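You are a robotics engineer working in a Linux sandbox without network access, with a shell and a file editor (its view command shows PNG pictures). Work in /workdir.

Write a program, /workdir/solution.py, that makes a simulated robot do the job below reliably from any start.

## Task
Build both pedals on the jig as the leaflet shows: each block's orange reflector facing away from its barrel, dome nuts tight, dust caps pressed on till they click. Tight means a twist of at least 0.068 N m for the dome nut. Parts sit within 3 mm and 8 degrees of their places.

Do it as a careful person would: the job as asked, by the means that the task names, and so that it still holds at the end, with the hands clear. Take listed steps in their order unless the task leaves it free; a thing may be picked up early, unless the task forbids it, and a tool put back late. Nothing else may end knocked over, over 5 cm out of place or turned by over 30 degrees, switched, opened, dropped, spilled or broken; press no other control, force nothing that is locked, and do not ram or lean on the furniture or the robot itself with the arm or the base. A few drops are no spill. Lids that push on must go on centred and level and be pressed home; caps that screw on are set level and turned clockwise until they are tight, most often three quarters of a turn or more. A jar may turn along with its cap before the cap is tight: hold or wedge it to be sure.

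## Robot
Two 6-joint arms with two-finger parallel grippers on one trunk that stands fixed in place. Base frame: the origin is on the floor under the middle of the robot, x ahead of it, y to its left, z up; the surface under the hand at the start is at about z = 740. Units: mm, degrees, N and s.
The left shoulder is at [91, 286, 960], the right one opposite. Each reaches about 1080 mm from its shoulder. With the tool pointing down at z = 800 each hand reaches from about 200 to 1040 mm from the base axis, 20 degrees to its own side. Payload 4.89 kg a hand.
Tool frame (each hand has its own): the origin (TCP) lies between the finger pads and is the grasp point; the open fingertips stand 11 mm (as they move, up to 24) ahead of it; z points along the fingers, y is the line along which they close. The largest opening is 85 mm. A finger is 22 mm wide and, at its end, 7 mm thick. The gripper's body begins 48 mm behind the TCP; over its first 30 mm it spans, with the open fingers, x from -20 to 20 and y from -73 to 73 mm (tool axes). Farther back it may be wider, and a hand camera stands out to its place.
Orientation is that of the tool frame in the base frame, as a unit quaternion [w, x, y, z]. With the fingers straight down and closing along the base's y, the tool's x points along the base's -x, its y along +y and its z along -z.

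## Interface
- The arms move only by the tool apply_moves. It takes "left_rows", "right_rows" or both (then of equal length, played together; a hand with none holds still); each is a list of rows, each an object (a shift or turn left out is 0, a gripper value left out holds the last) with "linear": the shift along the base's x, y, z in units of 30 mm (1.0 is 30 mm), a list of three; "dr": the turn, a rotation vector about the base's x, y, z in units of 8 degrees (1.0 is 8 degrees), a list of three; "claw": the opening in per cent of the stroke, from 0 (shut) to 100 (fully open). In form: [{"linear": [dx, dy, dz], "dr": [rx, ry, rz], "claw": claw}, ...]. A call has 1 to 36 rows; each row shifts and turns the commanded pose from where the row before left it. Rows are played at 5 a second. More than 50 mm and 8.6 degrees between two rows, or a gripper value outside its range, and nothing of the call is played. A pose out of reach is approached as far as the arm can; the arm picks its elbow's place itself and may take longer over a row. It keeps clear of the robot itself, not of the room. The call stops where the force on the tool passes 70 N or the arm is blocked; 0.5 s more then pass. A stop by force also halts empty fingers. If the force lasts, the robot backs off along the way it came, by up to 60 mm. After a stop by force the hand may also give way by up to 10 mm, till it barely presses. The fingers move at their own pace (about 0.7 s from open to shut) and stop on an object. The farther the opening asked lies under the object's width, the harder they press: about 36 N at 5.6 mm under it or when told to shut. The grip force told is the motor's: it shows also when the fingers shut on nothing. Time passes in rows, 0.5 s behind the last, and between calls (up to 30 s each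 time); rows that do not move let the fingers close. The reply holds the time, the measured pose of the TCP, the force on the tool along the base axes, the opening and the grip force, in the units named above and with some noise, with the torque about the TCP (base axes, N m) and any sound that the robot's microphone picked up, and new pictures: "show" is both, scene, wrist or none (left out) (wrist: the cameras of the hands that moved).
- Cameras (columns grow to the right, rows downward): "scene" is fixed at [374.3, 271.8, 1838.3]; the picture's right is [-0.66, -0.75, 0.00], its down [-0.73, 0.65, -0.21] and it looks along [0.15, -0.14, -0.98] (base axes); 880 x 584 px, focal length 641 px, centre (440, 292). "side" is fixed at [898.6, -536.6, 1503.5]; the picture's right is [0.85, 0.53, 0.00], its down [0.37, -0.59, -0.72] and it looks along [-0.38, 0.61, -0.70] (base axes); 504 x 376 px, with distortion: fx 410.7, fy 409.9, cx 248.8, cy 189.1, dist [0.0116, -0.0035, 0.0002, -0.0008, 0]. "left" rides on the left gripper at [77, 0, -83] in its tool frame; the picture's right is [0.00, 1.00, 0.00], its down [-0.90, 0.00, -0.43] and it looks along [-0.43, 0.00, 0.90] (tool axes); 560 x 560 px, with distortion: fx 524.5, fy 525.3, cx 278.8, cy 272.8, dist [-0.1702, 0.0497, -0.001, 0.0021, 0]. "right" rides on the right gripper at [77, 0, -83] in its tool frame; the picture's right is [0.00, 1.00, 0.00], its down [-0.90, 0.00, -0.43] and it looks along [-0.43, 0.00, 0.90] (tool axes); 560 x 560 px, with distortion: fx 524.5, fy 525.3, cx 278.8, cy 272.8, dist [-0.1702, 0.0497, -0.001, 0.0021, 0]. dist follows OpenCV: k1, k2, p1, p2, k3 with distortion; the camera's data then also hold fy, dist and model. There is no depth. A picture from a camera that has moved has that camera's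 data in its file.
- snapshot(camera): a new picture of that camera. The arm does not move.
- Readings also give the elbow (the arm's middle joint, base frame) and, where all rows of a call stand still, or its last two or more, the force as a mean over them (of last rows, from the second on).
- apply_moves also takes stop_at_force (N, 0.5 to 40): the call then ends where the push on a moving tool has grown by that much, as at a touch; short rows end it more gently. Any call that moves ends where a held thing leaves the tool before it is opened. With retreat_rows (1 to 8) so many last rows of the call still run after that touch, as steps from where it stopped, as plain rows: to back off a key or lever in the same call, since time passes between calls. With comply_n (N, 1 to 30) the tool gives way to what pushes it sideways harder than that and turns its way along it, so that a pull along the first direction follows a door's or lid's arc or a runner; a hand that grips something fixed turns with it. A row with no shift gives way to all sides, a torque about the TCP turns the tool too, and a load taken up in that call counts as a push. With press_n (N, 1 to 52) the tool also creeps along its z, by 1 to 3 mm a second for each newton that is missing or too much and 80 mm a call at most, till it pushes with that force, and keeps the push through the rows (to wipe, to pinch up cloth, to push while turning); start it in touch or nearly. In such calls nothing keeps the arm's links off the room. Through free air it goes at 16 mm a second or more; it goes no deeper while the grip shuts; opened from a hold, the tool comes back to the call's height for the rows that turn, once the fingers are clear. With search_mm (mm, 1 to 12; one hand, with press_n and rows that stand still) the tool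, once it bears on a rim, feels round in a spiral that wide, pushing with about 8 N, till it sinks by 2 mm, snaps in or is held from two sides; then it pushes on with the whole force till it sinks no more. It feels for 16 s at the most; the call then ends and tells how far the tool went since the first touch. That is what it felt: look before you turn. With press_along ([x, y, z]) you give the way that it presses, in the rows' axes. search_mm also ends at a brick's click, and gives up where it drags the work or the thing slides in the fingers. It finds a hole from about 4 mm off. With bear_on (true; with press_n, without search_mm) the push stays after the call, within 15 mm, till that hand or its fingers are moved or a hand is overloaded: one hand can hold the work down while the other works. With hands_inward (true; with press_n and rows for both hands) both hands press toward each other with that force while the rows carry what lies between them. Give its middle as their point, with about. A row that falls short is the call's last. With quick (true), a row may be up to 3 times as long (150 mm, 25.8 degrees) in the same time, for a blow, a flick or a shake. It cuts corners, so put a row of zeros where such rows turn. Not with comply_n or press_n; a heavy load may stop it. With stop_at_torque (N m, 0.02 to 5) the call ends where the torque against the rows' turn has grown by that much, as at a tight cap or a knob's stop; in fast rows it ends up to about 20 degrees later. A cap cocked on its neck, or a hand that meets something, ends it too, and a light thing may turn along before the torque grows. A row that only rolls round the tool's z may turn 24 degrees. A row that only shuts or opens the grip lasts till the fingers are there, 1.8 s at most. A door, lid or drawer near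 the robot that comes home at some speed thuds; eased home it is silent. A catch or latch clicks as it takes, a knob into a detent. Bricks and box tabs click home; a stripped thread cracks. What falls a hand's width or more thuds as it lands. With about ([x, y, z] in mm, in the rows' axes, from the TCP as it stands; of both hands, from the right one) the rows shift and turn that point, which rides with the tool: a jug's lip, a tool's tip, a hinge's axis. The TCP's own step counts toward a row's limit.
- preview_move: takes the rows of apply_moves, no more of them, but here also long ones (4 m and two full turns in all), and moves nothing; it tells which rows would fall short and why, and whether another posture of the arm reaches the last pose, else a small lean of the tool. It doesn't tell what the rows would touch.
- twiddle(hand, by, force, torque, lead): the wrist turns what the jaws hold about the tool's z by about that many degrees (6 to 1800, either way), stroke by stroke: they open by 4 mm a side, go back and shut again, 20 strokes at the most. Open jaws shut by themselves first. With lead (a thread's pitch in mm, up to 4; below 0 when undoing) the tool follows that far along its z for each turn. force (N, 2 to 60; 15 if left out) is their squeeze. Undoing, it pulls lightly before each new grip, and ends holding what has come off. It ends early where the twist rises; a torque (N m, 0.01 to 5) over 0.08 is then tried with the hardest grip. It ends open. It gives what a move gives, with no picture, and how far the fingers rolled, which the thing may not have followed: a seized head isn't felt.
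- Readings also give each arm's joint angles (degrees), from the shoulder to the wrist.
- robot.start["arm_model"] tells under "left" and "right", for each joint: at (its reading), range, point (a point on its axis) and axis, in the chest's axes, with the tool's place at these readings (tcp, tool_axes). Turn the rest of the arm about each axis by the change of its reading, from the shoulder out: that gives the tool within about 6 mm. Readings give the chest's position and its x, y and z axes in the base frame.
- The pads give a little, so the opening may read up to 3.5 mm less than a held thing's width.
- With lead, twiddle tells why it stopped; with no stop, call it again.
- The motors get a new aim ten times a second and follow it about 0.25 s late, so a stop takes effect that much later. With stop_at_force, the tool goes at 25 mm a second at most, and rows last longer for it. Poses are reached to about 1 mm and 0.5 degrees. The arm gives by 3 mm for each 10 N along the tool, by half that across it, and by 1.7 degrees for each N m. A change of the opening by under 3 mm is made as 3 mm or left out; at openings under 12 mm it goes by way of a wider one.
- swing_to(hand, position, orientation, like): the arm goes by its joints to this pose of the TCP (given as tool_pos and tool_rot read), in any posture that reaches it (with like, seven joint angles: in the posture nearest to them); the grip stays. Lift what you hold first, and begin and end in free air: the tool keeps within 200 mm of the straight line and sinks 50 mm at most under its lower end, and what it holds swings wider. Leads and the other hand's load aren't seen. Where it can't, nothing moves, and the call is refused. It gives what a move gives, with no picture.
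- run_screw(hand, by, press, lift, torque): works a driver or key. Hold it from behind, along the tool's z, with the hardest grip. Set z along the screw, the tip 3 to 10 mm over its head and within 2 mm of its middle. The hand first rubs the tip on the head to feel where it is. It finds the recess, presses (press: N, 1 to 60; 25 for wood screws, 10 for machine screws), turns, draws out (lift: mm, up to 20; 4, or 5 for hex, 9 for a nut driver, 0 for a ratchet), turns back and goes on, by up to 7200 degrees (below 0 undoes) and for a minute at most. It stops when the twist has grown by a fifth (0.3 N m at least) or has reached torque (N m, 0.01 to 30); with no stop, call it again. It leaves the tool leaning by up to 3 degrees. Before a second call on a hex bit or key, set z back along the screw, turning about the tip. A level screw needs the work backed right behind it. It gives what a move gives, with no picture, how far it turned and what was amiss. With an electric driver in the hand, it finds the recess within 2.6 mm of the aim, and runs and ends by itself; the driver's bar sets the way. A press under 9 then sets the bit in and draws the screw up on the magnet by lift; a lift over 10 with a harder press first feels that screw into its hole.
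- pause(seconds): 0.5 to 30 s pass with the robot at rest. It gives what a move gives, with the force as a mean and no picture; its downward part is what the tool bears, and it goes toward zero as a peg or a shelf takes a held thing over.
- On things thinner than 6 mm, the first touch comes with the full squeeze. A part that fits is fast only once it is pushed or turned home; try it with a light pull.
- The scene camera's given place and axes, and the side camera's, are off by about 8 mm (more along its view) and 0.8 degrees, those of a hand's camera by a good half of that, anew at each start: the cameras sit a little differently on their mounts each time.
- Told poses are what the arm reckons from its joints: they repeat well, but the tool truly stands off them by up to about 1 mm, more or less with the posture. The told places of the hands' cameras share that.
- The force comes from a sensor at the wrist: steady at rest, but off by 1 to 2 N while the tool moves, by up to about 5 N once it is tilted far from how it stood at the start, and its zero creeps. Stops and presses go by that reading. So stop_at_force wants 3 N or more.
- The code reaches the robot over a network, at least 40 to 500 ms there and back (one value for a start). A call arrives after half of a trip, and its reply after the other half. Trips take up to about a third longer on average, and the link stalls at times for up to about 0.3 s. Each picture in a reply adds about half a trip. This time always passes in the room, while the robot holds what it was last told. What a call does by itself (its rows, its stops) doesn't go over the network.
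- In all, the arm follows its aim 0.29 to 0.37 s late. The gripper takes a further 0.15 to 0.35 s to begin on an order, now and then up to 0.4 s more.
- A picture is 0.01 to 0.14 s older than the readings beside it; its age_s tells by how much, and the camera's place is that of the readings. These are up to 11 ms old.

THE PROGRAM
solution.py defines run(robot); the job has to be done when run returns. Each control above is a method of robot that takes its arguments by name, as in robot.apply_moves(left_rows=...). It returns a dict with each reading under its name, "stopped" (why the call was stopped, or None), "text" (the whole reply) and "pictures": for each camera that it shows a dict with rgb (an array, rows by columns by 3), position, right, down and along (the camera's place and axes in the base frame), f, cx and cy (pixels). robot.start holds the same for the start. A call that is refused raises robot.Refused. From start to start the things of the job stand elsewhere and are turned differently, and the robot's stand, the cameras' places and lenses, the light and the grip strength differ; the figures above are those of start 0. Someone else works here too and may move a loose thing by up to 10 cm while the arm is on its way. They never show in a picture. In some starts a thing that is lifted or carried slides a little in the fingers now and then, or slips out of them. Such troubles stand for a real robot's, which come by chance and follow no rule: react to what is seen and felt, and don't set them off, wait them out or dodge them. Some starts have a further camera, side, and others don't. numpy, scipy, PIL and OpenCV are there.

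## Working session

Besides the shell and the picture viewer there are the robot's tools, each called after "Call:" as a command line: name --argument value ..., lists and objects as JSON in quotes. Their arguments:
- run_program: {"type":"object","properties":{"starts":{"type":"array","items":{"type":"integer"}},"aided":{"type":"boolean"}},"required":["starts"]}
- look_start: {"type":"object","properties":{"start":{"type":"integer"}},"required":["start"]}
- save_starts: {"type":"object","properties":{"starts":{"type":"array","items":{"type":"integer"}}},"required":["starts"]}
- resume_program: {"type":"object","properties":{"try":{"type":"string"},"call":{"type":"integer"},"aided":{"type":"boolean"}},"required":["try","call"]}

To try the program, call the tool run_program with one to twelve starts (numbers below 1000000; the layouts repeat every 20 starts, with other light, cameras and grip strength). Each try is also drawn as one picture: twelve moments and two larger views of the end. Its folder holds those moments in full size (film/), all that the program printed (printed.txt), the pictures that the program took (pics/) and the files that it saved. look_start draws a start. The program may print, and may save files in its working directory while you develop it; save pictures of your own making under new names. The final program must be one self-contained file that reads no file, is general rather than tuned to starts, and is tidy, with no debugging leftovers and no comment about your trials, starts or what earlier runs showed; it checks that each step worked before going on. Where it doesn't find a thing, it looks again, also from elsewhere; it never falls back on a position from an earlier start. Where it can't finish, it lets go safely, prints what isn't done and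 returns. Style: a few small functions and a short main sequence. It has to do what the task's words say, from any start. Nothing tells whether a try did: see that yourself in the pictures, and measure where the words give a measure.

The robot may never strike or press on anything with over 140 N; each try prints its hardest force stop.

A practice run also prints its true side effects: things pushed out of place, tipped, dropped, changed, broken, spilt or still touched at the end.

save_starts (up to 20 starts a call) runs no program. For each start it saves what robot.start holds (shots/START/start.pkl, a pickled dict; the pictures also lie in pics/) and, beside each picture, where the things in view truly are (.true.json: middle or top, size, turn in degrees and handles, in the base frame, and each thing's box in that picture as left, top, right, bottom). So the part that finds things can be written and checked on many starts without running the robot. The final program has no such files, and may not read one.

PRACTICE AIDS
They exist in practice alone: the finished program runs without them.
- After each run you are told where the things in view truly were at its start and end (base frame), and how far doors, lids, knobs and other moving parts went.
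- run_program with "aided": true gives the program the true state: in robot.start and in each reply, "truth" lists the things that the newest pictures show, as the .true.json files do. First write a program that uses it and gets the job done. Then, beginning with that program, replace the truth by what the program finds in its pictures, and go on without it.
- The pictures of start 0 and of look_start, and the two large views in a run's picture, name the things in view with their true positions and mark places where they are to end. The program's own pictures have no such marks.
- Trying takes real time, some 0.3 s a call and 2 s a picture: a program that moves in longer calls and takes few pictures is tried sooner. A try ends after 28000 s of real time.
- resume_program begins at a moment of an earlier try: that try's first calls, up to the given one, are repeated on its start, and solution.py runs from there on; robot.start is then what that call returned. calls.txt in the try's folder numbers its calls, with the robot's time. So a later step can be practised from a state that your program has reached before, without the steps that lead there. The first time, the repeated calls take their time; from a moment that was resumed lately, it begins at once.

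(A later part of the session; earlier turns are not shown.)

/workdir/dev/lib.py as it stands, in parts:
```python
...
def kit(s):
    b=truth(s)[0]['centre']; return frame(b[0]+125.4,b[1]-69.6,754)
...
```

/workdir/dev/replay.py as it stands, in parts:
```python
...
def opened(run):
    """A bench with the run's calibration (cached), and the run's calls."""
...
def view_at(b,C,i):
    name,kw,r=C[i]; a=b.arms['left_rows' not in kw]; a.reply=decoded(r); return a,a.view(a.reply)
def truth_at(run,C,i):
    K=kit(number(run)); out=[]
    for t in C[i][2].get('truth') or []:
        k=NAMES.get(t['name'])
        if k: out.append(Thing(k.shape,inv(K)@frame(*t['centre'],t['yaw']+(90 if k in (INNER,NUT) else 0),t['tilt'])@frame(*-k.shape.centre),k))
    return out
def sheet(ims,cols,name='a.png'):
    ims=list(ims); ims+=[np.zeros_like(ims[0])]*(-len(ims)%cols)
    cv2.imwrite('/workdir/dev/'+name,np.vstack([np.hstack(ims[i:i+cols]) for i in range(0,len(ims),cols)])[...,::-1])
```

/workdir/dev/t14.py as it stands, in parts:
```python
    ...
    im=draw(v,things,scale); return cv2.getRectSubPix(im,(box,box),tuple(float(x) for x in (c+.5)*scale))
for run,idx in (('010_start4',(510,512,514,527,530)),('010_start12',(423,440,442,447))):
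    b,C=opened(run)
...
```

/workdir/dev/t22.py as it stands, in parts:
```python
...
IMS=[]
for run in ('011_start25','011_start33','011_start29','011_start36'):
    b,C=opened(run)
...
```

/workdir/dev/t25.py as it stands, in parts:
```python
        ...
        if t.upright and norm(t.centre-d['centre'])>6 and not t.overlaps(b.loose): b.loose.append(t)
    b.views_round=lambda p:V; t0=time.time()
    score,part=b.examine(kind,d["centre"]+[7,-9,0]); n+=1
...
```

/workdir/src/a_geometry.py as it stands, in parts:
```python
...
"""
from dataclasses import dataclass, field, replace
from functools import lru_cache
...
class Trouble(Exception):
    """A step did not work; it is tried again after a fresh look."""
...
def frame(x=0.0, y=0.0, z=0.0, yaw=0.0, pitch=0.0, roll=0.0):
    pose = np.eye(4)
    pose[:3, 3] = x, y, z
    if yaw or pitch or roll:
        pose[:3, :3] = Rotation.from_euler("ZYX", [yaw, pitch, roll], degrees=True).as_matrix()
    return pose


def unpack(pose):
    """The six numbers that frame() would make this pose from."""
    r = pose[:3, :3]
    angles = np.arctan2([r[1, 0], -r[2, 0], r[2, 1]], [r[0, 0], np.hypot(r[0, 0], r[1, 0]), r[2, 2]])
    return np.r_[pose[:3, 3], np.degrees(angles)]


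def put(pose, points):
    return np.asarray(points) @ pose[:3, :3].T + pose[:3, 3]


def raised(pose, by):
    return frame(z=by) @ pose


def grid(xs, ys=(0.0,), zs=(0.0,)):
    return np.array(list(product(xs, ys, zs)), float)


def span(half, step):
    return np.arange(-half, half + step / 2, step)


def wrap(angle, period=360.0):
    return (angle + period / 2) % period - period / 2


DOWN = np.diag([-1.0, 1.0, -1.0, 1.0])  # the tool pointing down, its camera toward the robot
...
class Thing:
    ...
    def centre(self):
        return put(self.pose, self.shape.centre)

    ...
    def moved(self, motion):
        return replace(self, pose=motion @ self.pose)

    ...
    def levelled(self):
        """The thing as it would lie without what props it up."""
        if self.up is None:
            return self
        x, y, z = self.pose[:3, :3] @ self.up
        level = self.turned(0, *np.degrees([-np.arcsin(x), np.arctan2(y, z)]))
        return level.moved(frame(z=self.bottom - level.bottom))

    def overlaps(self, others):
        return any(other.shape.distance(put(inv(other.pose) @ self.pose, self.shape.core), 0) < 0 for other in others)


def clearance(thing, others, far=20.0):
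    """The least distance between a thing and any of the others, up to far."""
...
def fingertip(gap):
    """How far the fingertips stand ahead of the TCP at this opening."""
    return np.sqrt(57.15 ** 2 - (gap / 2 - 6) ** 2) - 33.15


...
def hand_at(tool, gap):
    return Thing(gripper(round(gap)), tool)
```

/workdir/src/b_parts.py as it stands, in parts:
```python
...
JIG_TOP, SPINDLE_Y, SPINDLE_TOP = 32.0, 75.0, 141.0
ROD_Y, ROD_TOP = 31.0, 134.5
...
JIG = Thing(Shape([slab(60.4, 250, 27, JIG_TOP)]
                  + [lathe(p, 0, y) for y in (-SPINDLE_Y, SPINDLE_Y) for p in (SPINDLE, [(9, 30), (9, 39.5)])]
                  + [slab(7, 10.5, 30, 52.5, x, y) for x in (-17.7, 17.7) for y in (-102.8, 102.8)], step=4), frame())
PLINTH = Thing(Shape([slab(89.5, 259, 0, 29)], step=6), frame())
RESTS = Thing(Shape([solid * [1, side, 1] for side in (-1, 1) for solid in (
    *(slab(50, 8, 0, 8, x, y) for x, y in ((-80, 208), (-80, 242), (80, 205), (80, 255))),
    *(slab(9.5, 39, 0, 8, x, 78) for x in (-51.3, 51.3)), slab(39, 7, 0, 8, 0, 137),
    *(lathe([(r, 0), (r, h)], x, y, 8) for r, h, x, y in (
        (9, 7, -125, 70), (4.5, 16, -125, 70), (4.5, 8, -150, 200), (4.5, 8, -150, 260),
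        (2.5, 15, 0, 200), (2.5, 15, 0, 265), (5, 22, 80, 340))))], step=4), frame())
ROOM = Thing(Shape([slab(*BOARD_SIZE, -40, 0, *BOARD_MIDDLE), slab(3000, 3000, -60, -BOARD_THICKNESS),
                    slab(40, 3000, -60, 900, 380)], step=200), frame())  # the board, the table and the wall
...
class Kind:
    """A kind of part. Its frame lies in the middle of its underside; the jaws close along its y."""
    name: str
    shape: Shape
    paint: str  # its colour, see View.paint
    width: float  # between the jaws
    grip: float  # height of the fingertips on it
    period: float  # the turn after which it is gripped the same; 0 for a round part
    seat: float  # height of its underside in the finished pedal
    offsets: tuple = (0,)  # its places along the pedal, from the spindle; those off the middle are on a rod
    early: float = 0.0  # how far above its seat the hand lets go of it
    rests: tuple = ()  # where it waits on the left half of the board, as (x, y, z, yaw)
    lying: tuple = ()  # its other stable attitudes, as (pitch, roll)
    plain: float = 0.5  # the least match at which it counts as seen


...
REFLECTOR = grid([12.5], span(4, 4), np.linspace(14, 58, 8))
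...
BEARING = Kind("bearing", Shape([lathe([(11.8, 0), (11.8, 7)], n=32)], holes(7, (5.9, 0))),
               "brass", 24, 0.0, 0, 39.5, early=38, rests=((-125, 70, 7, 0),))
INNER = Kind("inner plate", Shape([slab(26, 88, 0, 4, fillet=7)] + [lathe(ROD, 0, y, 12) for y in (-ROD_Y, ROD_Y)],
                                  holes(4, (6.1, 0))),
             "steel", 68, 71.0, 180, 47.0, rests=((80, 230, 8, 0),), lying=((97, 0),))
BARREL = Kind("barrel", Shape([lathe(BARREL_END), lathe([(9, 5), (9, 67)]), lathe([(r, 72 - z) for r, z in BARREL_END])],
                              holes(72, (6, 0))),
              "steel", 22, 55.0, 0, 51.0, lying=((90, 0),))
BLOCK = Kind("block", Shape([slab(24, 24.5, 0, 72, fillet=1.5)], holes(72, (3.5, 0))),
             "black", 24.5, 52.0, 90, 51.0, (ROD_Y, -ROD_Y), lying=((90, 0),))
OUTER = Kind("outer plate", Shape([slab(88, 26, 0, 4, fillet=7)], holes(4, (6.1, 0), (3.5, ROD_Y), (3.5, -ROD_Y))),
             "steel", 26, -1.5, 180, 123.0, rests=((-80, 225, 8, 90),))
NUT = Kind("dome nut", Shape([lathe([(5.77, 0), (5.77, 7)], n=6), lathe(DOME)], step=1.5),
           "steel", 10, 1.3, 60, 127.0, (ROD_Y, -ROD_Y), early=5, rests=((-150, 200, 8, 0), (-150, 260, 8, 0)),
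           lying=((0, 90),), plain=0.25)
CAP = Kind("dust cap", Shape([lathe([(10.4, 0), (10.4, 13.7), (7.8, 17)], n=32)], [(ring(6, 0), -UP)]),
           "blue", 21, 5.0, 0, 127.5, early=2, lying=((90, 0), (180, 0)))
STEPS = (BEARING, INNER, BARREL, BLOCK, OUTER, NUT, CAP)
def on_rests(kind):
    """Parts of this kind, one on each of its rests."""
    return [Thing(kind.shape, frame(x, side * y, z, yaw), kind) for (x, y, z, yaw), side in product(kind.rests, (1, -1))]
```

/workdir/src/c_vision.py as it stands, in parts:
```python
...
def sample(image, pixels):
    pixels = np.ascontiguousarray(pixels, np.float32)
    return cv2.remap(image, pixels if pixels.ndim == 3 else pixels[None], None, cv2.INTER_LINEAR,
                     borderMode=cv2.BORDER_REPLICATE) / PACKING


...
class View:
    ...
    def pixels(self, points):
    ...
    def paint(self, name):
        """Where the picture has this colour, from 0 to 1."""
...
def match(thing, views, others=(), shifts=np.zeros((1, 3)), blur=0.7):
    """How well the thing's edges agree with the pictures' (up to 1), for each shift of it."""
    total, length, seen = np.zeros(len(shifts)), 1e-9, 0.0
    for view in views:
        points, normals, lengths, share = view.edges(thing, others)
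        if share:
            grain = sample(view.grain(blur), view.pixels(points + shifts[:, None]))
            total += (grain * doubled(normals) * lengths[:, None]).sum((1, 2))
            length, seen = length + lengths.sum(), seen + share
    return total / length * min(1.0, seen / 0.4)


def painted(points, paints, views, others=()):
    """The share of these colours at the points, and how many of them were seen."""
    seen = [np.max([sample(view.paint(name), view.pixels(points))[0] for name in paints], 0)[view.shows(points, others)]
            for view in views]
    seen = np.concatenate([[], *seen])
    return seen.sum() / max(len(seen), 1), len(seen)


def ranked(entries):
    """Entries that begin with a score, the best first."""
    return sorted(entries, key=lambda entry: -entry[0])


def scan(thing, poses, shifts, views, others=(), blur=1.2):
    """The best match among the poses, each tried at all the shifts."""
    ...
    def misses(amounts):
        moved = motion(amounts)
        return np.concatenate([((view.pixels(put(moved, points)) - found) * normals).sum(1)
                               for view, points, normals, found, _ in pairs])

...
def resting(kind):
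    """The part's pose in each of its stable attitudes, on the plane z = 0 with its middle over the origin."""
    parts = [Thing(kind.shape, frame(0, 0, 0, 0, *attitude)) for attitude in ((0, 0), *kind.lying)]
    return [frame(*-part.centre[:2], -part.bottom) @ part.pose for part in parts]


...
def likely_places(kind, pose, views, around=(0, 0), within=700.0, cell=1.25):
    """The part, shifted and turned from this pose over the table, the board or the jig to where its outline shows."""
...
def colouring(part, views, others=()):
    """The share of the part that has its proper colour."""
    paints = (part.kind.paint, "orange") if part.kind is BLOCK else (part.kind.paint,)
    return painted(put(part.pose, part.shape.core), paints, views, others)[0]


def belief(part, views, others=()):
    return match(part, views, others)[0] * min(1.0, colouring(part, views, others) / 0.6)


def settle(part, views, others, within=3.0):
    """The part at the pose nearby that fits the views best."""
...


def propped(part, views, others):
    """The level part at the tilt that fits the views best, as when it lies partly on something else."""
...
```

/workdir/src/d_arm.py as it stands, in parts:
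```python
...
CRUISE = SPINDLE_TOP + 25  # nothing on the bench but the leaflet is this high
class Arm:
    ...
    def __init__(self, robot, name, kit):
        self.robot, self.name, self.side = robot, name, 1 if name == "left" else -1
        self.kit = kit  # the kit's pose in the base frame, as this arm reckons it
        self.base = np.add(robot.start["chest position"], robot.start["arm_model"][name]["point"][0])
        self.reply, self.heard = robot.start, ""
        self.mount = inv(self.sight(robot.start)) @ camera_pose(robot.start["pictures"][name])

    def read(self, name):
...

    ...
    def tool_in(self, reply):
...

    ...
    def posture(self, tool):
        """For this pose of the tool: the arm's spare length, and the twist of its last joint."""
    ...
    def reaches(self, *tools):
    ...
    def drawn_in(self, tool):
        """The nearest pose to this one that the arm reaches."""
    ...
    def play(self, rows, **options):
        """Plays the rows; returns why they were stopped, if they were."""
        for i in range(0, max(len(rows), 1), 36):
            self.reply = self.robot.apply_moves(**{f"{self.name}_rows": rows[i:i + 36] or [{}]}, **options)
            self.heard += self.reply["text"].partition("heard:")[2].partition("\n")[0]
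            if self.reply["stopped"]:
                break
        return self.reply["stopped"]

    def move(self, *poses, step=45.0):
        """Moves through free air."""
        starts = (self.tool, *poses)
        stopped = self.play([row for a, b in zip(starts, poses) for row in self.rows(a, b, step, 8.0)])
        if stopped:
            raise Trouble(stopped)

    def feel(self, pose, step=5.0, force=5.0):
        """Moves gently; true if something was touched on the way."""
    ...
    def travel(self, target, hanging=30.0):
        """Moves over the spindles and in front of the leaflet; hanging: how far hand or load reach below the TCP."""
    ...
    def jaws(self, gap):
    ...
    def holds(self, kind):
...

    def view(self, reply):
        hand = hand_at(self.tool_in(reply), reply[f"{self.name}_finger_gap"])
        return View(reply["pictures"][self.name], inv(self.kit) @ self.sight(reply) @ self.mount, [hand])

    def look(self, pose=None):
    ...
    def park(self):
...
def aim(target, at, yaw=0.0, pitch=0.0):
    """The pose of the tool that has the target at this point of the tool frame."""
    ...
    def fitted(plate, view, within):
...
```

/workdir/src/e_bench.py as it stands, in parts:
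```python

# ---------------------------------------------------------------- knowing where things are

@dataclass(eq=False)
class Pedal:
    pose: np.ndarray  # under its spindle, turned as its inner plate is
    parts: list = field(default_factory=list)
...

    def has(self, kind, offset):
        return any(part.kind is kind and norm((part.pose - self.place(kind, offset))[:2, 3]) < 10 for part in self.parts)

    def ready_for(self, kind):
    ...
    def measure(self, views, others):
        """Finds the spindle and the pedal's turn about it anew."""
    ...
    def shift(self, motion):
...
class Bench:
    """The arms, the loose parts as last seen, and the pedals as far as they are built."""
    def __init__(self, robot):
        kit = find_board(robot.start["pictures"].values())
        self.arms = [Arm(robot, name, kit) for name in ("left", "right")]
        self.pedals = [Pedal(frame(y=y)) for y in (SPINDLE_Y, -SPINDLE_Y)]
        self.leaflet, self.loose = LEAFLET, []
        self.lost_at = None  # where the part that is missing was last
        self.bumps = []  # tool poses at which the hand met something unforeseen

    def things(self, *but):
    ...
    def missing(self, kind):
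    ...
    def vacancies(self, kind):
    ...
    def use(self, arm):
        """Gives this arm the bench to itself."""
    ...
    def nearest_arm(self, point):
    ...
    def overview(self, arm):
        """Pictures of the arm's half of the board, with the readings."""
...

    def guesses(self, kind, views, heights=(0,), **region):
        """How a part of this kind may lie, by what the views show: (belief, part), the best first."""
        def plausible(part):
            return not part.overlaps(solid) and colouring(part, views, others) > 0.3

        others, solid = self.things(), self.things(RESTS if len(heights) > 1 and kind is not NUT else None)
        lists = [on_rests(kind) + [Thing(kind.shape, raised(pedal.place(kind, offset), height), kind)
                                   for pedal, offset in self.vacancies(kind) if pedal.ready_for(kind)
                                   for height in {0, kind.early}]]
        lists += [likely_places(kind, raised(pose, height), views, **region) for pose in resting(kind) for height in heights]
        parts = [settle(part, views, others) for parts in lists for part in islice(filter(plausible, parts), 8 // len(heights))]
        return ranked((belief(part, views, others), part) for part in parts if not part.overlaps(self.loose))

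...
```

View /workdir/dev/a.png

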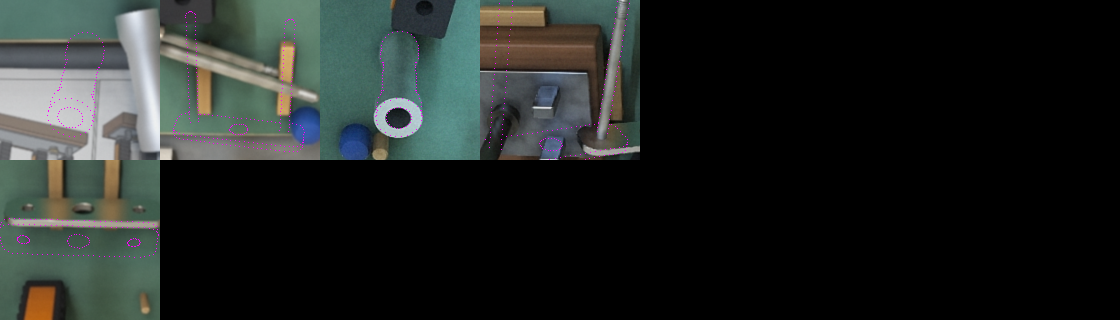

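```bash
cd /workdir && python - <<'EOF'
p='src/f_hands.py'; s=open(p).read()
new='''

# ---------------------------------------------------------------- choosing a grip

@dataclass
class Plan:
    arm: Arm
    tool: np.ndarray  # the tool's pose on the part
    grip: np.ndarray  # the same in the part's frame, the part levelled, and end for end if that suits better
    opening: float
    short: float  # how far above its pose the hand may come to rest on something
    goal: np.ndarray = None  # where the part is let go


def hanging(kind):
    """How far a held part can reach below the TCP."""
    return kind.grip + fingertip(kind.width) + 5


def stands_up(kind, lean):
    """Whether a part can be stood up with the tool leaning so far from its axis; a squat one rights itself."""
    return abs(lean) < (70 if kind in (NUT, CAP) else 50)


@lru_cache(None)
def grips(kind, fitting):
    """The ways to hold a part, to fit it or else to lay it down anew, as (cost, the tool's pose in its frame)."""
    yaws, leans, sides = np.arange(0, 360, kind.period or 15), span(22.5 if fitting else 135, 22.5), (0, 7.5, -7.5)
    if kind is NUT:
        yaws, leans, sides = (yaws, [0], [0]) if fitting else (np.arange(0, 360, 30), leans, sides)
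    if kind is OUTER and not fitting:
        sides += (18, -18, 30, -30)
    return [(abs(lean) / 8 + min(abs(side), 8) + 30 * (not stands_up(kind, lean)),
             frame(z=kind.grip + 4, yaw=yaw, pitch=lean) @ DOWN @ frame(side, 0, 4 - fingertip(kind.width)))
            for yaw, lean, side in product(yaws, leans, sides)]


def effort(arm, tool, kind):
    """How awkward this pose is for the arm; infinite if it is out of reach."""
    if tool[2, 2] > -0.57 or abs(tool[2, 1]) > 0.27 or not arm.reaches(tool, raised(tool, 90)):
        return np.inf
    stretched = not arm.reaches(raised(tool, CRUISE + hanging(kind) - tool[2, 3]))
    outward = put(tool, [0, 0, -100])[:2] - (-100, 150 * arm.side)
    return abs(arm.posture(tool)[1]) / 90 + norm(outward) / 100 + 2 * stretched


def plan(bench, part, goals=()):
    """The best way to take the part, to one of the goals if there are any; None if there is no way."""
    kind, others, known = part.kind, bench.things(part), {}

    def crowding(tool, opening):
        key = (tool.round(1) + 0).tobytes(), opening
        if key not in known:
            hand = hand_at(tool @ frame(z=fingertip(kind.width) - fingertip(opening)), opening)
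            gap = clearance(hand, others, 8.0) if clearance(hand, [ROOM], 1.0) > 0.3 else 0
            known[key] = 12 / gap - 1.5 if gap > 0.7 else np.inf
        return known[key]

    starts, ways = [part.levelled().pose], []
    if kind in (BARREL, BLOCK, BEARING, OUTER):
        starts.append(starts[0] @ frame(z=kind.shape.corners[:, 2].max(), roll=180))
    for (cost, grip), start, arm in product(grips(kind, bool(goals)), starts, bench.arms):
        tool = start @ grip
        cost += effort(arm, tool, kind) + 6 * sum(norm((tool - bump) @ [0, 20, 20, 1]) < 12 for bump in bench.bumps)
        if cost < np.inf:
            ways += [(-cost - narrow / 3 - 3 * short, Plan(arm, tool, grip, kind.width + 14 - narrow, 3 + short))
                     for narrow, short in product((0, 6), (0,) if goals else (0, 4, 8))]
    best, most = None, -np.inf
    for merit, way in ranked(ways):
        if merit <= most:
            break
        merit -= crowding(raised(way.tool, way.short), way.opening)
        if goals and merit > most:
            ends = [(-effort(way.arm, goal @ way.grip, kind) - crowding(goal @ way.grip, kind.width + 8), goal) for goal in goals]
            bonus, way.goal = ranked(ends)[0]
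            merit += bonus
        if merit > most:
            best, most = way, merit
    return best


# ---------------------------------------------------------------- handling parts

def take(bench, part, way):
    """Looks at the part from just above, grips it and lifts it a little."""
    arm, kind, grip = bench.use(way.arm), part.kind, inv(part.pose) @ way.tool
    hover = raised(way.tool, max(135 - way.tool[2, 3], 50))
    while clearance(hand_at(hover, arm.STROKE), bench.things()) < 8 and hover[2, 3] < CRUISE + 50:
        hover = raised(hover, 10)
    arm.jaws(arm.STROKE)
    arm.travel(hover)
    bench.recheck(part, [arm.look()])
    tool = part.pose @ grip
    if norm((tool - way.tool) @ [0, 20, 0, 1]) > 4:
        raise Trouble(f"the {kind.name} has shifted")
    arm.jaws(way.opening)
    arm.move(raised(tool, arm.tool[2, 3] - tool[2, 3]))
    if arm.feel(tool) and arm.tool[2, 3] > tool[2, 3] + way.short + 1:
        bench.bumps.append(tool)
        bench.lose(part, "is in the way of the fingers")
    arm.jaws(0)
    if not arm.holds(kind):
        bench.bumps.append(tool)
        bench.misses.append(part.centre)
        bench.lose(part, "is not in the fingers")
    x, _, z = put(inv(arm.tool), tool[:3, 3])
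    if arm.feel(raised(arm.tool, 20), 4, 10):
        bench.lose(part, "does not come up")
    bench.loose.remove(part)
    arm.load = Thing(kind.shape, frame(x, 0, z) @ inv(way.grip), kind)


def lay_down(bench, arm):
    """Puts the arm's load on a free spot of the board: upright if the grip allows, else lying toward the robot."""
    def merit(tool):
        part, hand = load.moved(tool), hand_at(tool, kind.width + 8)
        room = min(clearance(thing, bench.things(), 30) for thing in (part, hand))
        return room - 10 * part.pose[0, 2] - 3 * effort(arm, tool, kind)

    load, kind = arm.load, arm.load.kind
    lean = np.degrees(np.arctan2(load.pose[0, 2], -load.pose[2, 2]))
    tilt = np.clip(lean if stands_up(kind, lean) else lean - np.copysign(90, lean), -45, 45)
    spot = max(grid((-145, -120, -100), span(300, 20)),
               key=lambda spot: clearance(Thing(NUT.shape, frame(*spot)), bench.things(), 70) - norm(spot - [-145, 0, 0]) / 20)
    tools = [frame(yaw=yaw, pitch=tilt) @ DOWN for yaw in range(0, 360, 30)]
    tool = max((frame(*(spot - load.moved(tool).centre)[:2], -min(load.moved(tool).bottom, hand_at(tool, kind.width).bottom))
                @ tool for tool in tools), key=merit)
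    arm.travel(raised(tool, 110), hanging(kind))
    arm.move(raised(tool, 35), step=20)
    arm.feel(raised(tool, -8), step=3)
    arm.release()
    bench.lost_at = spot


def put_aside(bench, part):
    way = plan(bench, part)
    if not way:
        raise Trouble(f"the {part.kind.name} cannot be got at")
    take(bench, part, way)
    lay_down(bench, way.arm)


def free_hands(bench):
    """Lays down what a hand still carries, notes where a lost load was last, and takes the hands up."""
    for arm in bench.arms:
        if arm.load and arm.holds(arm.load.kind):
            lay_down(bench, arm)
        elif arm.load:
            bench.lost_at = arm.load.moved(arm.tool).centre
        arm.release()


def thread(bench, arm, pedal, offset, turn):
    """Lowers the arm's load by feel on to its spindle or rod, and returns its pose there."""
    kind, held = arm.load.kind, arm.load.pose
    entry = (ROD_TOP if offset else SPINDLE_TOP) - kind.seat

    def tool_at(height):
        return raised(pedal.place(kind, offset) @ turn, height) @ inv(held)

    def height():
        if not arm.holds(kind):
            raise Trouble(f"the {kind.name} has slipped out of the fingers")
        return (arm.tool @ held)[2, 3] - kind.seat

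    arm.travel(tool_at(entry + 30), hanging(kind))
    for _ in range(2):
        pedal.measure([arm.look()], [arm.load.moved(arm.tool), *bench.things(JIG, *pedal.parts)])
        seat = tool_at(kind.early)[2, 3]
        for hop in ((0, 0), (1.3, 0), (-1.3, 0), (0, 1.3), (0, -1.3), (2.8, 0), (-2.8, 0)):
            arm.move(tool_at(entry + 9) @ frame(*hop), step=15)
            if arm.sink(max(tool_at(entry - 9)[2, 3], seat + 1.5), 1.5, 8) and arm.sink(seat + 5, 5, 8):
                if arm.feel(raised(arm.tool, seat - 3 - arm.tool[2, 3]), 1) and height() > kind.early + 1:
                    arm.sink(seat - 3, 1)
            print("    on", kind.name, hop, round(height() - kind.early, 1), (arm.tool - tool_at(0))[:2, 3].round(1))
            if height() < kind.early + (1.8 if kind is NUT else 7):
                arm.load = None
                return pedal.place(kind, offset) @ turn
            arm.move(raised(arm.tool, entry + 9 - height()), step=15)
        arm.move(tool_at(entry + 30), step=15)
    raise Trouble(f"the {kind.name} does not go on")


def grasp_nut(arm, nut, height, yaw):
    """Shuts the jaws on two flats of the nut on its rod."""
    for turn in (0, 30):
        arm.jaws(NUT.width + 8)
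        arm.move(frame(*nut[:2, 3], height, yaw - turn) @ DOWN, turn=20)
        arm.jaws(0)
        if arm.holds(NUT) and arm.gap < NUT.width + 0.8:
            return
    raise Trouble("the dome nut is not on its rod")


def tighten(arm, nut):
    """Runs the nut down stroke by stroke, then turns it on in small steps till the twist is well past tight."""
    def twist():
        return np.mean([(arm.play([]), arm.read("torque")[2])[1] for _ in range(3)])

    def turned(tool, angle, sink):
        return frame(*nut[:2, 3], -sink, -angle) @ frame(*-nut[:2, 3]) @ tool

    lowest = NUT.seat + NUT.grip + fingertip(NUT.width) + 0.4
    if not arm.holds(NUT):
        arm.travel(frame(*nut[:2, 3], CRUISE + 30) @ DOWN)
        grasp_nut(arm, nut, lowest + NUT.early, 0)
    zero = twist()
    for stroke in range(14):
        angle = 20 * ((arm.posture(arm.tool)[1] + 152) // 20)
        start, sink = arm.tool, np.clip(arm.tool[2, 3] - lowest, 0, angle / 360)
        poses = [turned(start, a, sink * a / angle) for a in np.arange(0, angle + 1, 20)]
        rows = [row for a, b in zip(poses, poses[1:]) for row in arm.rows(a, b, 5, 20 if stroke else 8)]
        if arm.play(rows, stop_at_torque=0.07):
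            for _ in range(int(min(20, (arm.posture(arm.tool)[1] + 165) // 4))):
                arm.play([{"dr": [0, 0, -0.5]}])
                if twist() - zero > 0.115 or arm.gap > NUT.width + 1.1:
                    return
        back = 60 * ((152 - arm.posture(arm.tool)[1]) // 60)
        height, yaw = max(arm.tool[2, 3] - 0.3, lowest), unpack(arm.tool @ DOWN)[3] + back
        arm.jaws(NUT.width + 8)
        arm.play([{"dr": [0, 0, 2.5]}] * int(back // 20))
        grasp_nut(arm, nut, height, yaw)
    raise Trouble("the dome nut does not get tight")


def press(arm, cap):
    """Pushes the cap down with the shut fingertips, a little harder each time, till it clicks."""
    top = arm.drawn_in(frame(*cap[:2, 3], CAP.seat + 17 + fingertip(0), unpack(arm.tool @ DOWN)[3]) @ DOWN)
    arm.jaws(0)
    arm.travel(raised(top, 20))
    zero = arm.read("wrist_force")[2]
    arm.feel(raised(top, -3), step=1.5)
    while "snap" not in arm.heard and arm.read("wrist_force")[2] - zero < 58 and arm.tool[2, 3] > top[2, 3] - 4:
        arm.play([{"linear": [0, 0, -1.5 / 30]}])
    arm.move(raised(top, 40), step=15)
    if "snap" not in arm.heard:
        raise Trouble("the dust cap does not click")


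# ---------------------------------------------------------------- the leaflet's steps

def in_place(part, place):
    """Whether a loose part already sits on its spindle or rod, turned the right way."""
    x, y, z, yaw = unpack(inv(place) @ part.pose)[:4]
    askew = abs(wrap(yaw, {INNER: 180, OUTER: 180, BLOCK: 360}.get(part.kind, 1)))
    return part.upright and np.hypot(x, y) < 4 and z < part.kind.early + 3 and askew < 6


def bring(bench, kind, pedal, offset):
    """Gets a part on to its place, laying it down anew first if it lies awkwardly; returns the arm and the pose."""
    place = pedal.place(kind, offset)
    turns = [0] if kind is BLOCK else range(0, 360, 180 if kind.period == 180 else 30)
    goals = [raised(place @ frame(yaw=turn), kind.early) for turn in turns]
    for _ in range(6):
        part = bench.find(kind, place[:3, 3])
        ready = part.upright and (kind is not BLOCK or bench.face_reflector(part))
        if ready and in_place(part, place):
            bench.loose.remove(part)
            return bench.nearest_arm(part.centre), place
        way = ready and plan(bench, part, goals)
        if way:
            take(bench, part, way)
            return way.arm, thread(bench, way.arm, pedal, offset, inv(raised(place, kind.early)) @ way.goal)
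        print("  aside", kind.name, unpack(part.pose).round())
        put_aside(bench, part)
    raise Trouble(f"the {kind.name} cannot be stood up")


def look_over(bench, arm, pedal, yaw):
    """Measures the pedal anew, and returns the view of it."""
    arm.jaws(arm.STROKE)
    view = arm.look(aim(pedal.pose[:3, 3], (-25, 0, 215), yaw))
    pedal.measure([view], bench.things(JIG, *pedal.parts))
    return view


def fit(bench, kind, pedal, offset):
    """Puts a part into its place in the pedal, and checks by feel, sound or eye that it is there."""
    for arm in bench.arms:
        arm.heard = ""
    arm, pose = bring(bench, kind, pedal, offset)
    part, bench.lost_at = Thing(kind.shape, pose, kind), pose[:3, 3]
    if kind is NUT:
        tighten(arm, pose)
    arm.release()
    if kind is CAP and "snap" not in arm.heard:
        press(arm, pose)
    pedal.parts.append(part)
    view = look_over(bench, arm, pedal, unpack(arm.tool @ DOWN)[3])
    print("  seated", kind.name, arm.name, arm.reply["clock"], round(belief(part, [view], bench.things(part)), 2), unpack(pedal.pose)[[0, 1, 3]].round(1))
    if kind not in (NUT, CAP) and belief(part, [view], bench.things(part)) < 0.22:
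        pedal.parts.remove(part)
        raise Trouble(f"the {kind.name} is not in its place")


def turned_block(bench, pedal):
    """A block of the pedal whose reflector does not face outward, or None."""
    arm = bench.nearest_arm(pedal.pose[:3, 3])
    for block in pedal.fitted(BLOCK):
        view = look_over(bench, arm, pedal, unpack(block.pose)[3] + 180)
        print("  reflector", round(reflector_shift(block, view), 1))
        if abs(reflector_shift(block, view)) > 2.5:
            return block
    return None


def carry_out(bench, step):
    """Fills the empty places up to this step of the leaflet. A block that has turned is freed to be fitted again."""
    for kind in STEPS[:STEPS.index(step) + 1]:
        for pedal, offset in bench.vacancies(kind):
            fit(bench, kind, pedal, offset)
    for pedal in bench.pedals if step in (BLOCK, OUTER) else ():
        block = turned_block(bench, pedal)
        if block:
            for plate in pedal.fitted(OUTER):
                pedal.parts.remove(plate)
                bench.loose.append(plate)
                put_aside(bench, plate)
                bench.search(OUTER, list(bench.views_round(bench.lost_at)))
            pedal.parts.remove(block)
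            bench.lost_at = block.centre
            raise Trouble("a block has turned on its rod")


def square(bench, pedal):
    """Turns the pedal back in line with the jig, by closing the jaws on its outer plate."""
    way = plan(bench, pedal.fitted(OUTER)[0], [frame(*pedal.pose[:2, 3], OUTER.seat, 90)])
    if not way:
        raise Trouble("the pedal cannot be got at")
    arm, tool = bench.use(way.arm), way.goal @ way.grip
    arm.jaws(way.opening)
    arm.travel(raised(tool, 30))
    arm.feel(tool)
    arm.jaws(0)
    arm.release()
    pedal.shift(frame(*pedal.pose[:3, 3]) @ inv(pedal.pose))
    if turned_block(bench, pedal) or abs(unpack(pedal.pose)[3]) > 4:
        raise Trouble("a pedal is not in line with the jig")


def persist(bench, tries, step, *details):
    """Carries out the step; after trouble the hands are freed and it is tried again."""
    for left in reversed(range(tries)):
        try:
            free_hands(bench)
            return step(bench, *details)
        except Trouble as trouble:
            print("TROUBLE", trouble, max(arm.reply["clock"] for arm in bench.arms))
            if not left:
                raise


def withdraw(bench):
    for arm in bench.arms:
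        arm.park()


def run(robot):
    bench = Bench(robot)
    try:
        persist(bench, 3, Bench.survey)
        for step in STEPS:
            persist(bench, 10, carry_out, step)
        for pedal in bench.pedals:
            persist(bench, 3, square, pedal)
    except Trouble as trouble:
        unfitted = [f"{len(bench.vacancies(kind))} x {kind.name}" for kind in STEPS if bench.vacancies(kind)]
        print(f"Not done: {trouble}. Not fitted: {', '.join(unfitted) or 'nothing'}.")
    with suppress(Trouble):
        persist(bench, 3, withdraw)
'''
open(p,'w').write(new)

p='src/a_geometry.py'; s=open(p).read()
s=s.replace("from dataclasses import","from contextlib import suppress\nfrom dataclasses import")
open(p,'w').write(s)

p='src/d_arm.py'; s=open(p).read()
s=s.replace('''        self.reply, self.heard = robot.start, ""
''','''        self.reply, self.heard = robot.start, ""
        self.load = None  # the part that it carries, with its pose in the tool frame
''')
s=s.replace('''            self.reply = self.robot.apply_moves(**{f"{self.name}_rows": rows[i:i + 36] or [{}]}, **options)
''','''            try:
                self.reply = self.robot.apply_moves(**{f"{self.name}_rows": rows[i:i + 36] or [{}]}, **options)
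            except self.robot.Refused as refusal:
                raise Trouble(f"a move was refused ({refusal})") from None
''')
s=s.replace('''    def move(self, *poses, step=45.0):''','''    def move(self, *poses, step=45.0, turn=8.0):''').replace("for row in self.rows(a, b, step, 8.0)])","for row in self.rows(a, b, step, turn)])")
s=s.replace('''    def view(self, reply):''','''    def release(self):
        """Opens the fingers if they press on anything, and takes the hand straight up."""
        self.load = None
        if self.read("gripper_force") > 8:
            self.jaws(self.gap + 8.5)
        if self.tool[2, 3] < CRUISE + 10:
            self.move(self.drawn_in(raised(self.tool, CRUISE + 20 - self.tool[2, 3])), step=20)

    def view(self, reply):''')
open(p,'w').write(s)

p='src/c_vision.py'; s=open(p).read()
s=s.replace("colouring(part, views, others) / 0.6)","colouring(part, views, others) / 0.45)")
s+='''

def reflector_shift(block, view):
    """How far to the side the reflector shows on the block's outward face; infinite if it does not show there."""
    across = span(16, 0.5)
    points = put(block.pose, grid([12.5], across, np.linspace(24, 54, 6))).reshape(len(across), -1, 3)
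    orange = sample(view.paint("orange"), view.pixels(points)).mean(1)
    return orange @ across / orange.sum() if orange.mean() > 0.2 else np.inf
'''
open(p,'w').write(s)

p='src/b_parts.py'; s=open(p).read()
s=s.replace("plain: float = 0.5 ","plain: float = 0.42 ")
open(p,'w').write(s)

p='src/e_bench.py'; s=open(p).read()
s=s.replace('''    def has(self, kind, offset):
        return any(part.kind is kind and norm((part.pose - self.place(kind, offset))[:2, 3]) < 10 for part in self.parts)
''','''    def fitted(self, kind):
        return [part for part in self.parts if part.kind is kind]

    def has(self, kind, offset):
        return any(norm((part.pose - self.place(kind, offset))[:2, 3]) < 10 for part in self.fitted(kind))
''')
s=s.replace('''        self.bumps = []  # tool poses at which the hand met something unforeseen
''','''        self.bumps = []  # tool poses at which a grip has failed
        self.misses = []  # spots at which the fingers did not find the part that seemed to be there
''')
i=s.index('    def guesses(')
s=s[:i]+'''    def slid_on(self, kind, views):
        """Parts of this kind on the spindles and rods that are waiting for one, turned as the views suggest."""
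        parts = [Thing(kind.shape, raised(pedal.place(kind, offset), height), kind)
                 for pedal, offset in self.vacancies(kind) if pedal.ready_for(kind) for height in {0, kind.early}]
        return [scan(part, [part.turned(yaw).pose for yaw in span(kind.period / 2, 5)], grid([0]), views, self.things())
                for part in parts]

    def guesses(self, kind, views, **region):
        """How a level part of this kind may lie, by what the views show: (belief, part), the best first."""
        others = self.things()
        parts = on_rests(kind) + self.slid_on(kind, views)
        for pose in resting(kind):
            parts += plausible(likely_places(kind, pose, views, **region), 8, views, others)
        parts += [part.turned(180) for part in parts if kind in (NUT, CAP) and abs(part.pose[2, 2]) < 0.7]
        parts = [settle(part, views, others, 3 if part.upright else 6) for part in parts]
        return ranked((belief(part, views, others), part) for part in parts if not part.overlaps(self.things(RESTS)))

    def askew_guesses(self, kind, views, **region):
        """The same for a part that lies partly on something else."""
        others = self.things(RESTS)
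        parts = [propped(part, views, others) for pose, height in product(resting(kind), (0, 8, 16, 24))
                 for part in plausible(likely_places(kind, raised(pose, height), views, **region), 2, views, others)]
        return [(belief(part, views, others) - 0.05, part) for part in parts if not part.overlaps(self.loose)]

    def examine(self, kind, point):
        """The best guess at a part near this point, from close views of it."""
        def best(found):
            return ranked([(0.0, None), *((score * 0.75 ** sum(norm(part.centre - miss) < 6 for miss in self.misses), part)
                                          for score, part in found if norm((part.centre - point)[:2]) < 60)])[0]

        views, region = list(self.views_round(point)), {"around": point[:2], "within": 110}
        found = self.guesses(kind, views, **region)
        if best(found)[0] < SURE and kind not in (NUT, CAP):
            found += self.askew_guesses(kind, views, **region)
        return best(found)

    def search(self, kind, views):
        """Notes the missing parts of this kind that show in the views; doubtful ones are examined first."""
        doubted = []
        for score, part in self.guesses(kind, views):
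            if self.missing(kind) and len(doubted) < 4 and not part.overlaps(self.loose + doubted):
                if score < SURE:
                    doubted.append(part)
                    score, part = self.examine(kind, part.centre)
                if score > kind.plain:
                    self.loose.append(part)

    def search_near(self, kind, point):
        """Looks for a missing part at this point, then round about it."""
        score, part = self.examine(kind, point)
        if score > kind.plain:
            self.loose.append(part)
        else:
            self.search(kind, list(self.views_round(point, (60, -60, 180), 260)))

    def views_round(self, point, yaws=(0, 120, -120), height=195):
        """Views of a point from several sides, taken as they are asked for."""
        arm = self.nearest_arm(point)
        arm.jaws(arm.STROKE)
        for yaw in yaws:
            yield arm.look(aim((*point[:2], 0), (-70, 0, height), yaw))

    def find(self, kind, near):
        """The nearest loose part of this kind; one that is missing is looked for where it was, then everywhere."""
        if self.missing(kind) and self.lost_at is not None:
            self.search_near(kind, self.lost_at)
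        self.lost_at = None
        for arm in self.arms:
            if self.missing(kind):
                self.use(arm).jaws(arm.STROKE)
                views = [arm.view(reply) for reply in self.overview(arm)]
                views += [arm.look(frame(x, arm.side * y, 260) @ DOWN) for x, y in ((-60, 600), (-260, 380), (-260, 120))]
                self.search(kind, views)
        parts = [part for part in self.loose if part.kind is kind]
        if not parts:
            raise Trouble(f"no {kind.name} is in sight")
        return min(parts, key=lambda part: norm(part.centre - near))

    def lose(self, part, why):
        self.loose.remove(part)
        self.lost_at = part.centre
        raise Trouble(f"the {part.kind.name} {why}")

    def recheck(self, part, views):
        """Measures a loose part again; a nut is too small to be measured from one side."""
        others = self.things(part)
        seen = settle(part, views, others, 2 if part.kind is NUT else 6)
        print("    recheck", part.kind.name, round(belief(seen, views, others), 2), (seen.centre - part.centre).round(1))
        if belief(seen, views, others) < 0.75 * part.kind.plain:
            self.lose(part, "is not where it was")
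        if part.kind is not NUT:
            part.pose = seen.pose

    def face_reflector(self, block):
        """Turns the block's frame so that its x points out of the reflector; false if that does not show."""
        corner = wrap(unpack(block.pose)[3] + 45, 90)
        for view in self.views_round(block.centre, wrap(corner + np.array([0, 180, 90, -90]))):
            self.recheck(block, [view])
            for face in (block.pose @ frame(yaw=yaw) for yaw in (0, 90, 180, 270)):
                share, count = painted(put(face, REFLECTOR), ("orange",), [view], self.things(block))
                if put(inv(face), view.eye)[0] > 55 and count >= 6 and share > 0.6:
                    block.pose = face
                    return True
        return False
'''
s=s.replace('''# ---------------------------------------------------------------- knowing where things are
''','''# ---------------------------------------------------------------- knowing where things are

SURE = 0.7  # a part that matches this well needs no closer look

''')
open(p,'w').write(s)
p='src/c_vision.py'; s=open(p).read()
s=s.replace('''def belief(part''','''def plausible(parts, count, views, others):
    """The first so many of the parts that have room where they are, and show the right colour."""
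    return list(islice((part for part in parts if not part.overlaps(others) and colouring(part, views, others) > 0.25), count))


def belief(part''')
open(p,'w').write(s)
p='src/f_hands.py'; s=open(p).read()
s=s.replace("bench.search(OUTER, list(bench.views_round(bench.lost_at)))","bench.search_near(OUTER, bench.lost_at)")
open(p,'w').write(s)
EOF
cd dev && sed -i 's/b.views_round=lambda p:V/b.views_round=lambda *p:V/' t25.py && timeout 570 python t25.py nut,cap,bearing a.png
```

```text
40 bearing BAD 0.73  tilt 0/20 [ 0.5 -0.2 -4.2] [-106.   70.    8.] 0s
40 dome nut BAD 0.39  tilt 0/0 [ -0.5 -58.2   1.3] [-149. -201.   13.] 2s
42 dome nut BAD 0.28  tilt 90/0 [ 34.2 -39.9  -0.9] [-142. -192.    6.] 2s
43 dome nut BAD 0.35  tilt 0/0 [  0.3 -58.1   0.5] [-150. -202.   14.] 2s
45 dust cap BAD 0.59  tilt 0/151 [-0.2  2.2  1. ] [-16. 188.   8.] 1s
45 dome nut BAD 0.22  tilt 90/121 [-2.   1.9 -1.1] [ -50. -116.    6.] 2s
48 dome nut BAD 0.46  tilt 0/0 [ -1.  -60.1  -0.8] [-149. -200.   15.] 2s
49 bearing BAD 0.71  tilt 0/21 [ 1.3  0.2 -4.7] [-67. -72.   8.] 0s
50 dust cap NONE [141. 446. -31.] 106.0
39 of 48
```

```bash
cd /workdir/dev && cat > t26.py <<'EOF'
"""reflector_shift on recorded views"""
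from replay import *
for run in ('011_start25','011_start33','011_start29','011_start36','011_start22','011_start26','011_start31','011_start37','010_start1','010_start4'):
    b,C=opened(run); out=[]
    for i,(n,kw,r) in enumerate(C):
        if i>150 and r.get('pictures') and r[('left' if 'left_rows' in kw else 'right')+'_finger_gap']>80:
            a=b.arms['left_rows' not in kw]; T=a.tool_in(r)
            if abs(T[2,3]-215)>3: continue
            a,v=view_at(b,C,i); side=np.sign(T[1,3]); ts=[t for t in truth_at(run,C,i) if abs(t.centre[0])<10 and abs(t.centre[1]-75*side)<40 and t.centre[2]>40]
            inner=[t for t in ts if t.kind is INNER]
            if not inner: continue
            pedal=Pedal(frame(0,75*side,0,wrap(unpack(inner[0].pose)[3],180))); pedal.parts=[Thing(t.shape,pedal.place(t.kind,0 if len(t.kind.offsets)==1 else 31*np.sign(t.centre[1]-75*side)),t.kind) for t in ts]
            pedal.measure([v],[PLINTH])
            for t,m in zip(ts,pedal.parts):
                if t.kind is BLOCK and put(inv(m.pose),v.eye)[0]>55 and abs(put(inv(m.pose),v.eye)[1])<30:
                    out.append(f"{'P' if pedal.fitted(OUTER) else ''}{wrap(unpack(t.pose)[3]-unpack(m.pose)[3]):.0f}:{reflector_shift(m,v):.1f}")
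    print(run,' '.join(out))
EOF
timeout 560 python t26.py
```

```text
011_start25 -1:-0.4 -0:0.1 -0:-0.6 P48:8.1 P2:0.4
011_start33 -1:-0.4 0:0.0 37:6.8 P0:0.2 P-1:-0.1
011_start29 1:0.6 -3:-1.1 P-2:-0.2 P-3:-1.0
011_start36 1:0.8 1:1.0 1:0.3 1:0.3 P2:1.3
011_start22 -1:-0.5 1:0.6 1:0.0 P-1:-0.2 P-2:-0.3
011_start26 -2:-0.8 -1:-0.8 -178:1.0 P-1:-0.5 P-180:0.2
011_start31 1:-0.4 1:0.4 179:-0.6 P1:-0.0 P178:-0.7
011_start37 1:-0.1 1:-0.1 0:1.2 P2:0.2 P1:-0.1
010_start1 1:-0.2 -178:0.3 P-87:inf P-179:-0.5
010_start4 2:0.5 1:0.4 1:-0.1 1:0.3 P1:0.2 P1:-0.3 P1:1.1 P2:1.1
```

```bash
cd /workdir/dev && cat > t27.py <<'EOF'
from replay import *
run='010_start1'; b,C=opened(run); IMS=[]
for i,(n,kw,r) in enumerate(C):
    if i>150 and r.get('pictures') and r[('left' if 'left_rows' in kw else 'right')+'_finger_gap']>80:
        a=b.arms['left_rows' not in kw]; T=a.tool_in(r)
        if abs(T[2,3]-215)>3: continue
        a,v=view_at(b,C,i); K=kit(1)
        bl=[(put(inv(K),t['centre']).round().tolist(),t['yaw'],t['tilt']) for t in r['truth'] if 'block' in t['name'] and abs(put(inv(K),t['centre'])[0])<10 and abs(put(inv(K),t['centre'])[1]-T[1,3])<70]
        if len(bl)>=1 and len(IMS)<8: print(i,unpack(T@DOWN)[:4].round(),bl); IMS.append(cv2.resize(v.rgb[60:500,60:500],(300,300)))
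sheet(IMS,4)
EOF
python t27.py
```

```text
200 [ -0.  49. 215.  90.] [([-0.0, 105.0, 87.0], 2.0, 0)]
222 [ -8.  45. 215.  90.] [([1.0, 105.0, 87.0], 1.0, 0), ([-1.0, 44.0, 87.0], -90.0, 0)]
245 [  -0. -101.  215.   90.] [([-0.0, -44.0, 87.0], 91.0, 0)]
285 [ -0. -99. 215.  89.] [([-1.0, -105.0, 87.0], -90.0, 180), ([-0.0, -44.0, 87.0], 90.0, 0)]
305 [  1.  99. 215. -91.] [([-0.0, 105.0, 87.0], 1.0, 0), ([-1.0, 44.0, 87.0], -90.0, 0)]
325 [ -1. -99. 215.  89.] [([-1.0, -105.0, 87.0], -90.0, 180), ([-0.0, -44.0, 87.0], 90.0, 0)]
423 [  24.   81.  215. -162.] [([1.0, 106.0, 87.0], -3.0, 0), ([-5.0, 45.0, 87.0], -95.0, 0)]
526 [-26.  72. 215.   9.] [([1.0, 106.0, 87.0], -4.0, 0), ([-6.0, 45.0, 87.0], -95.0, 0)]
```

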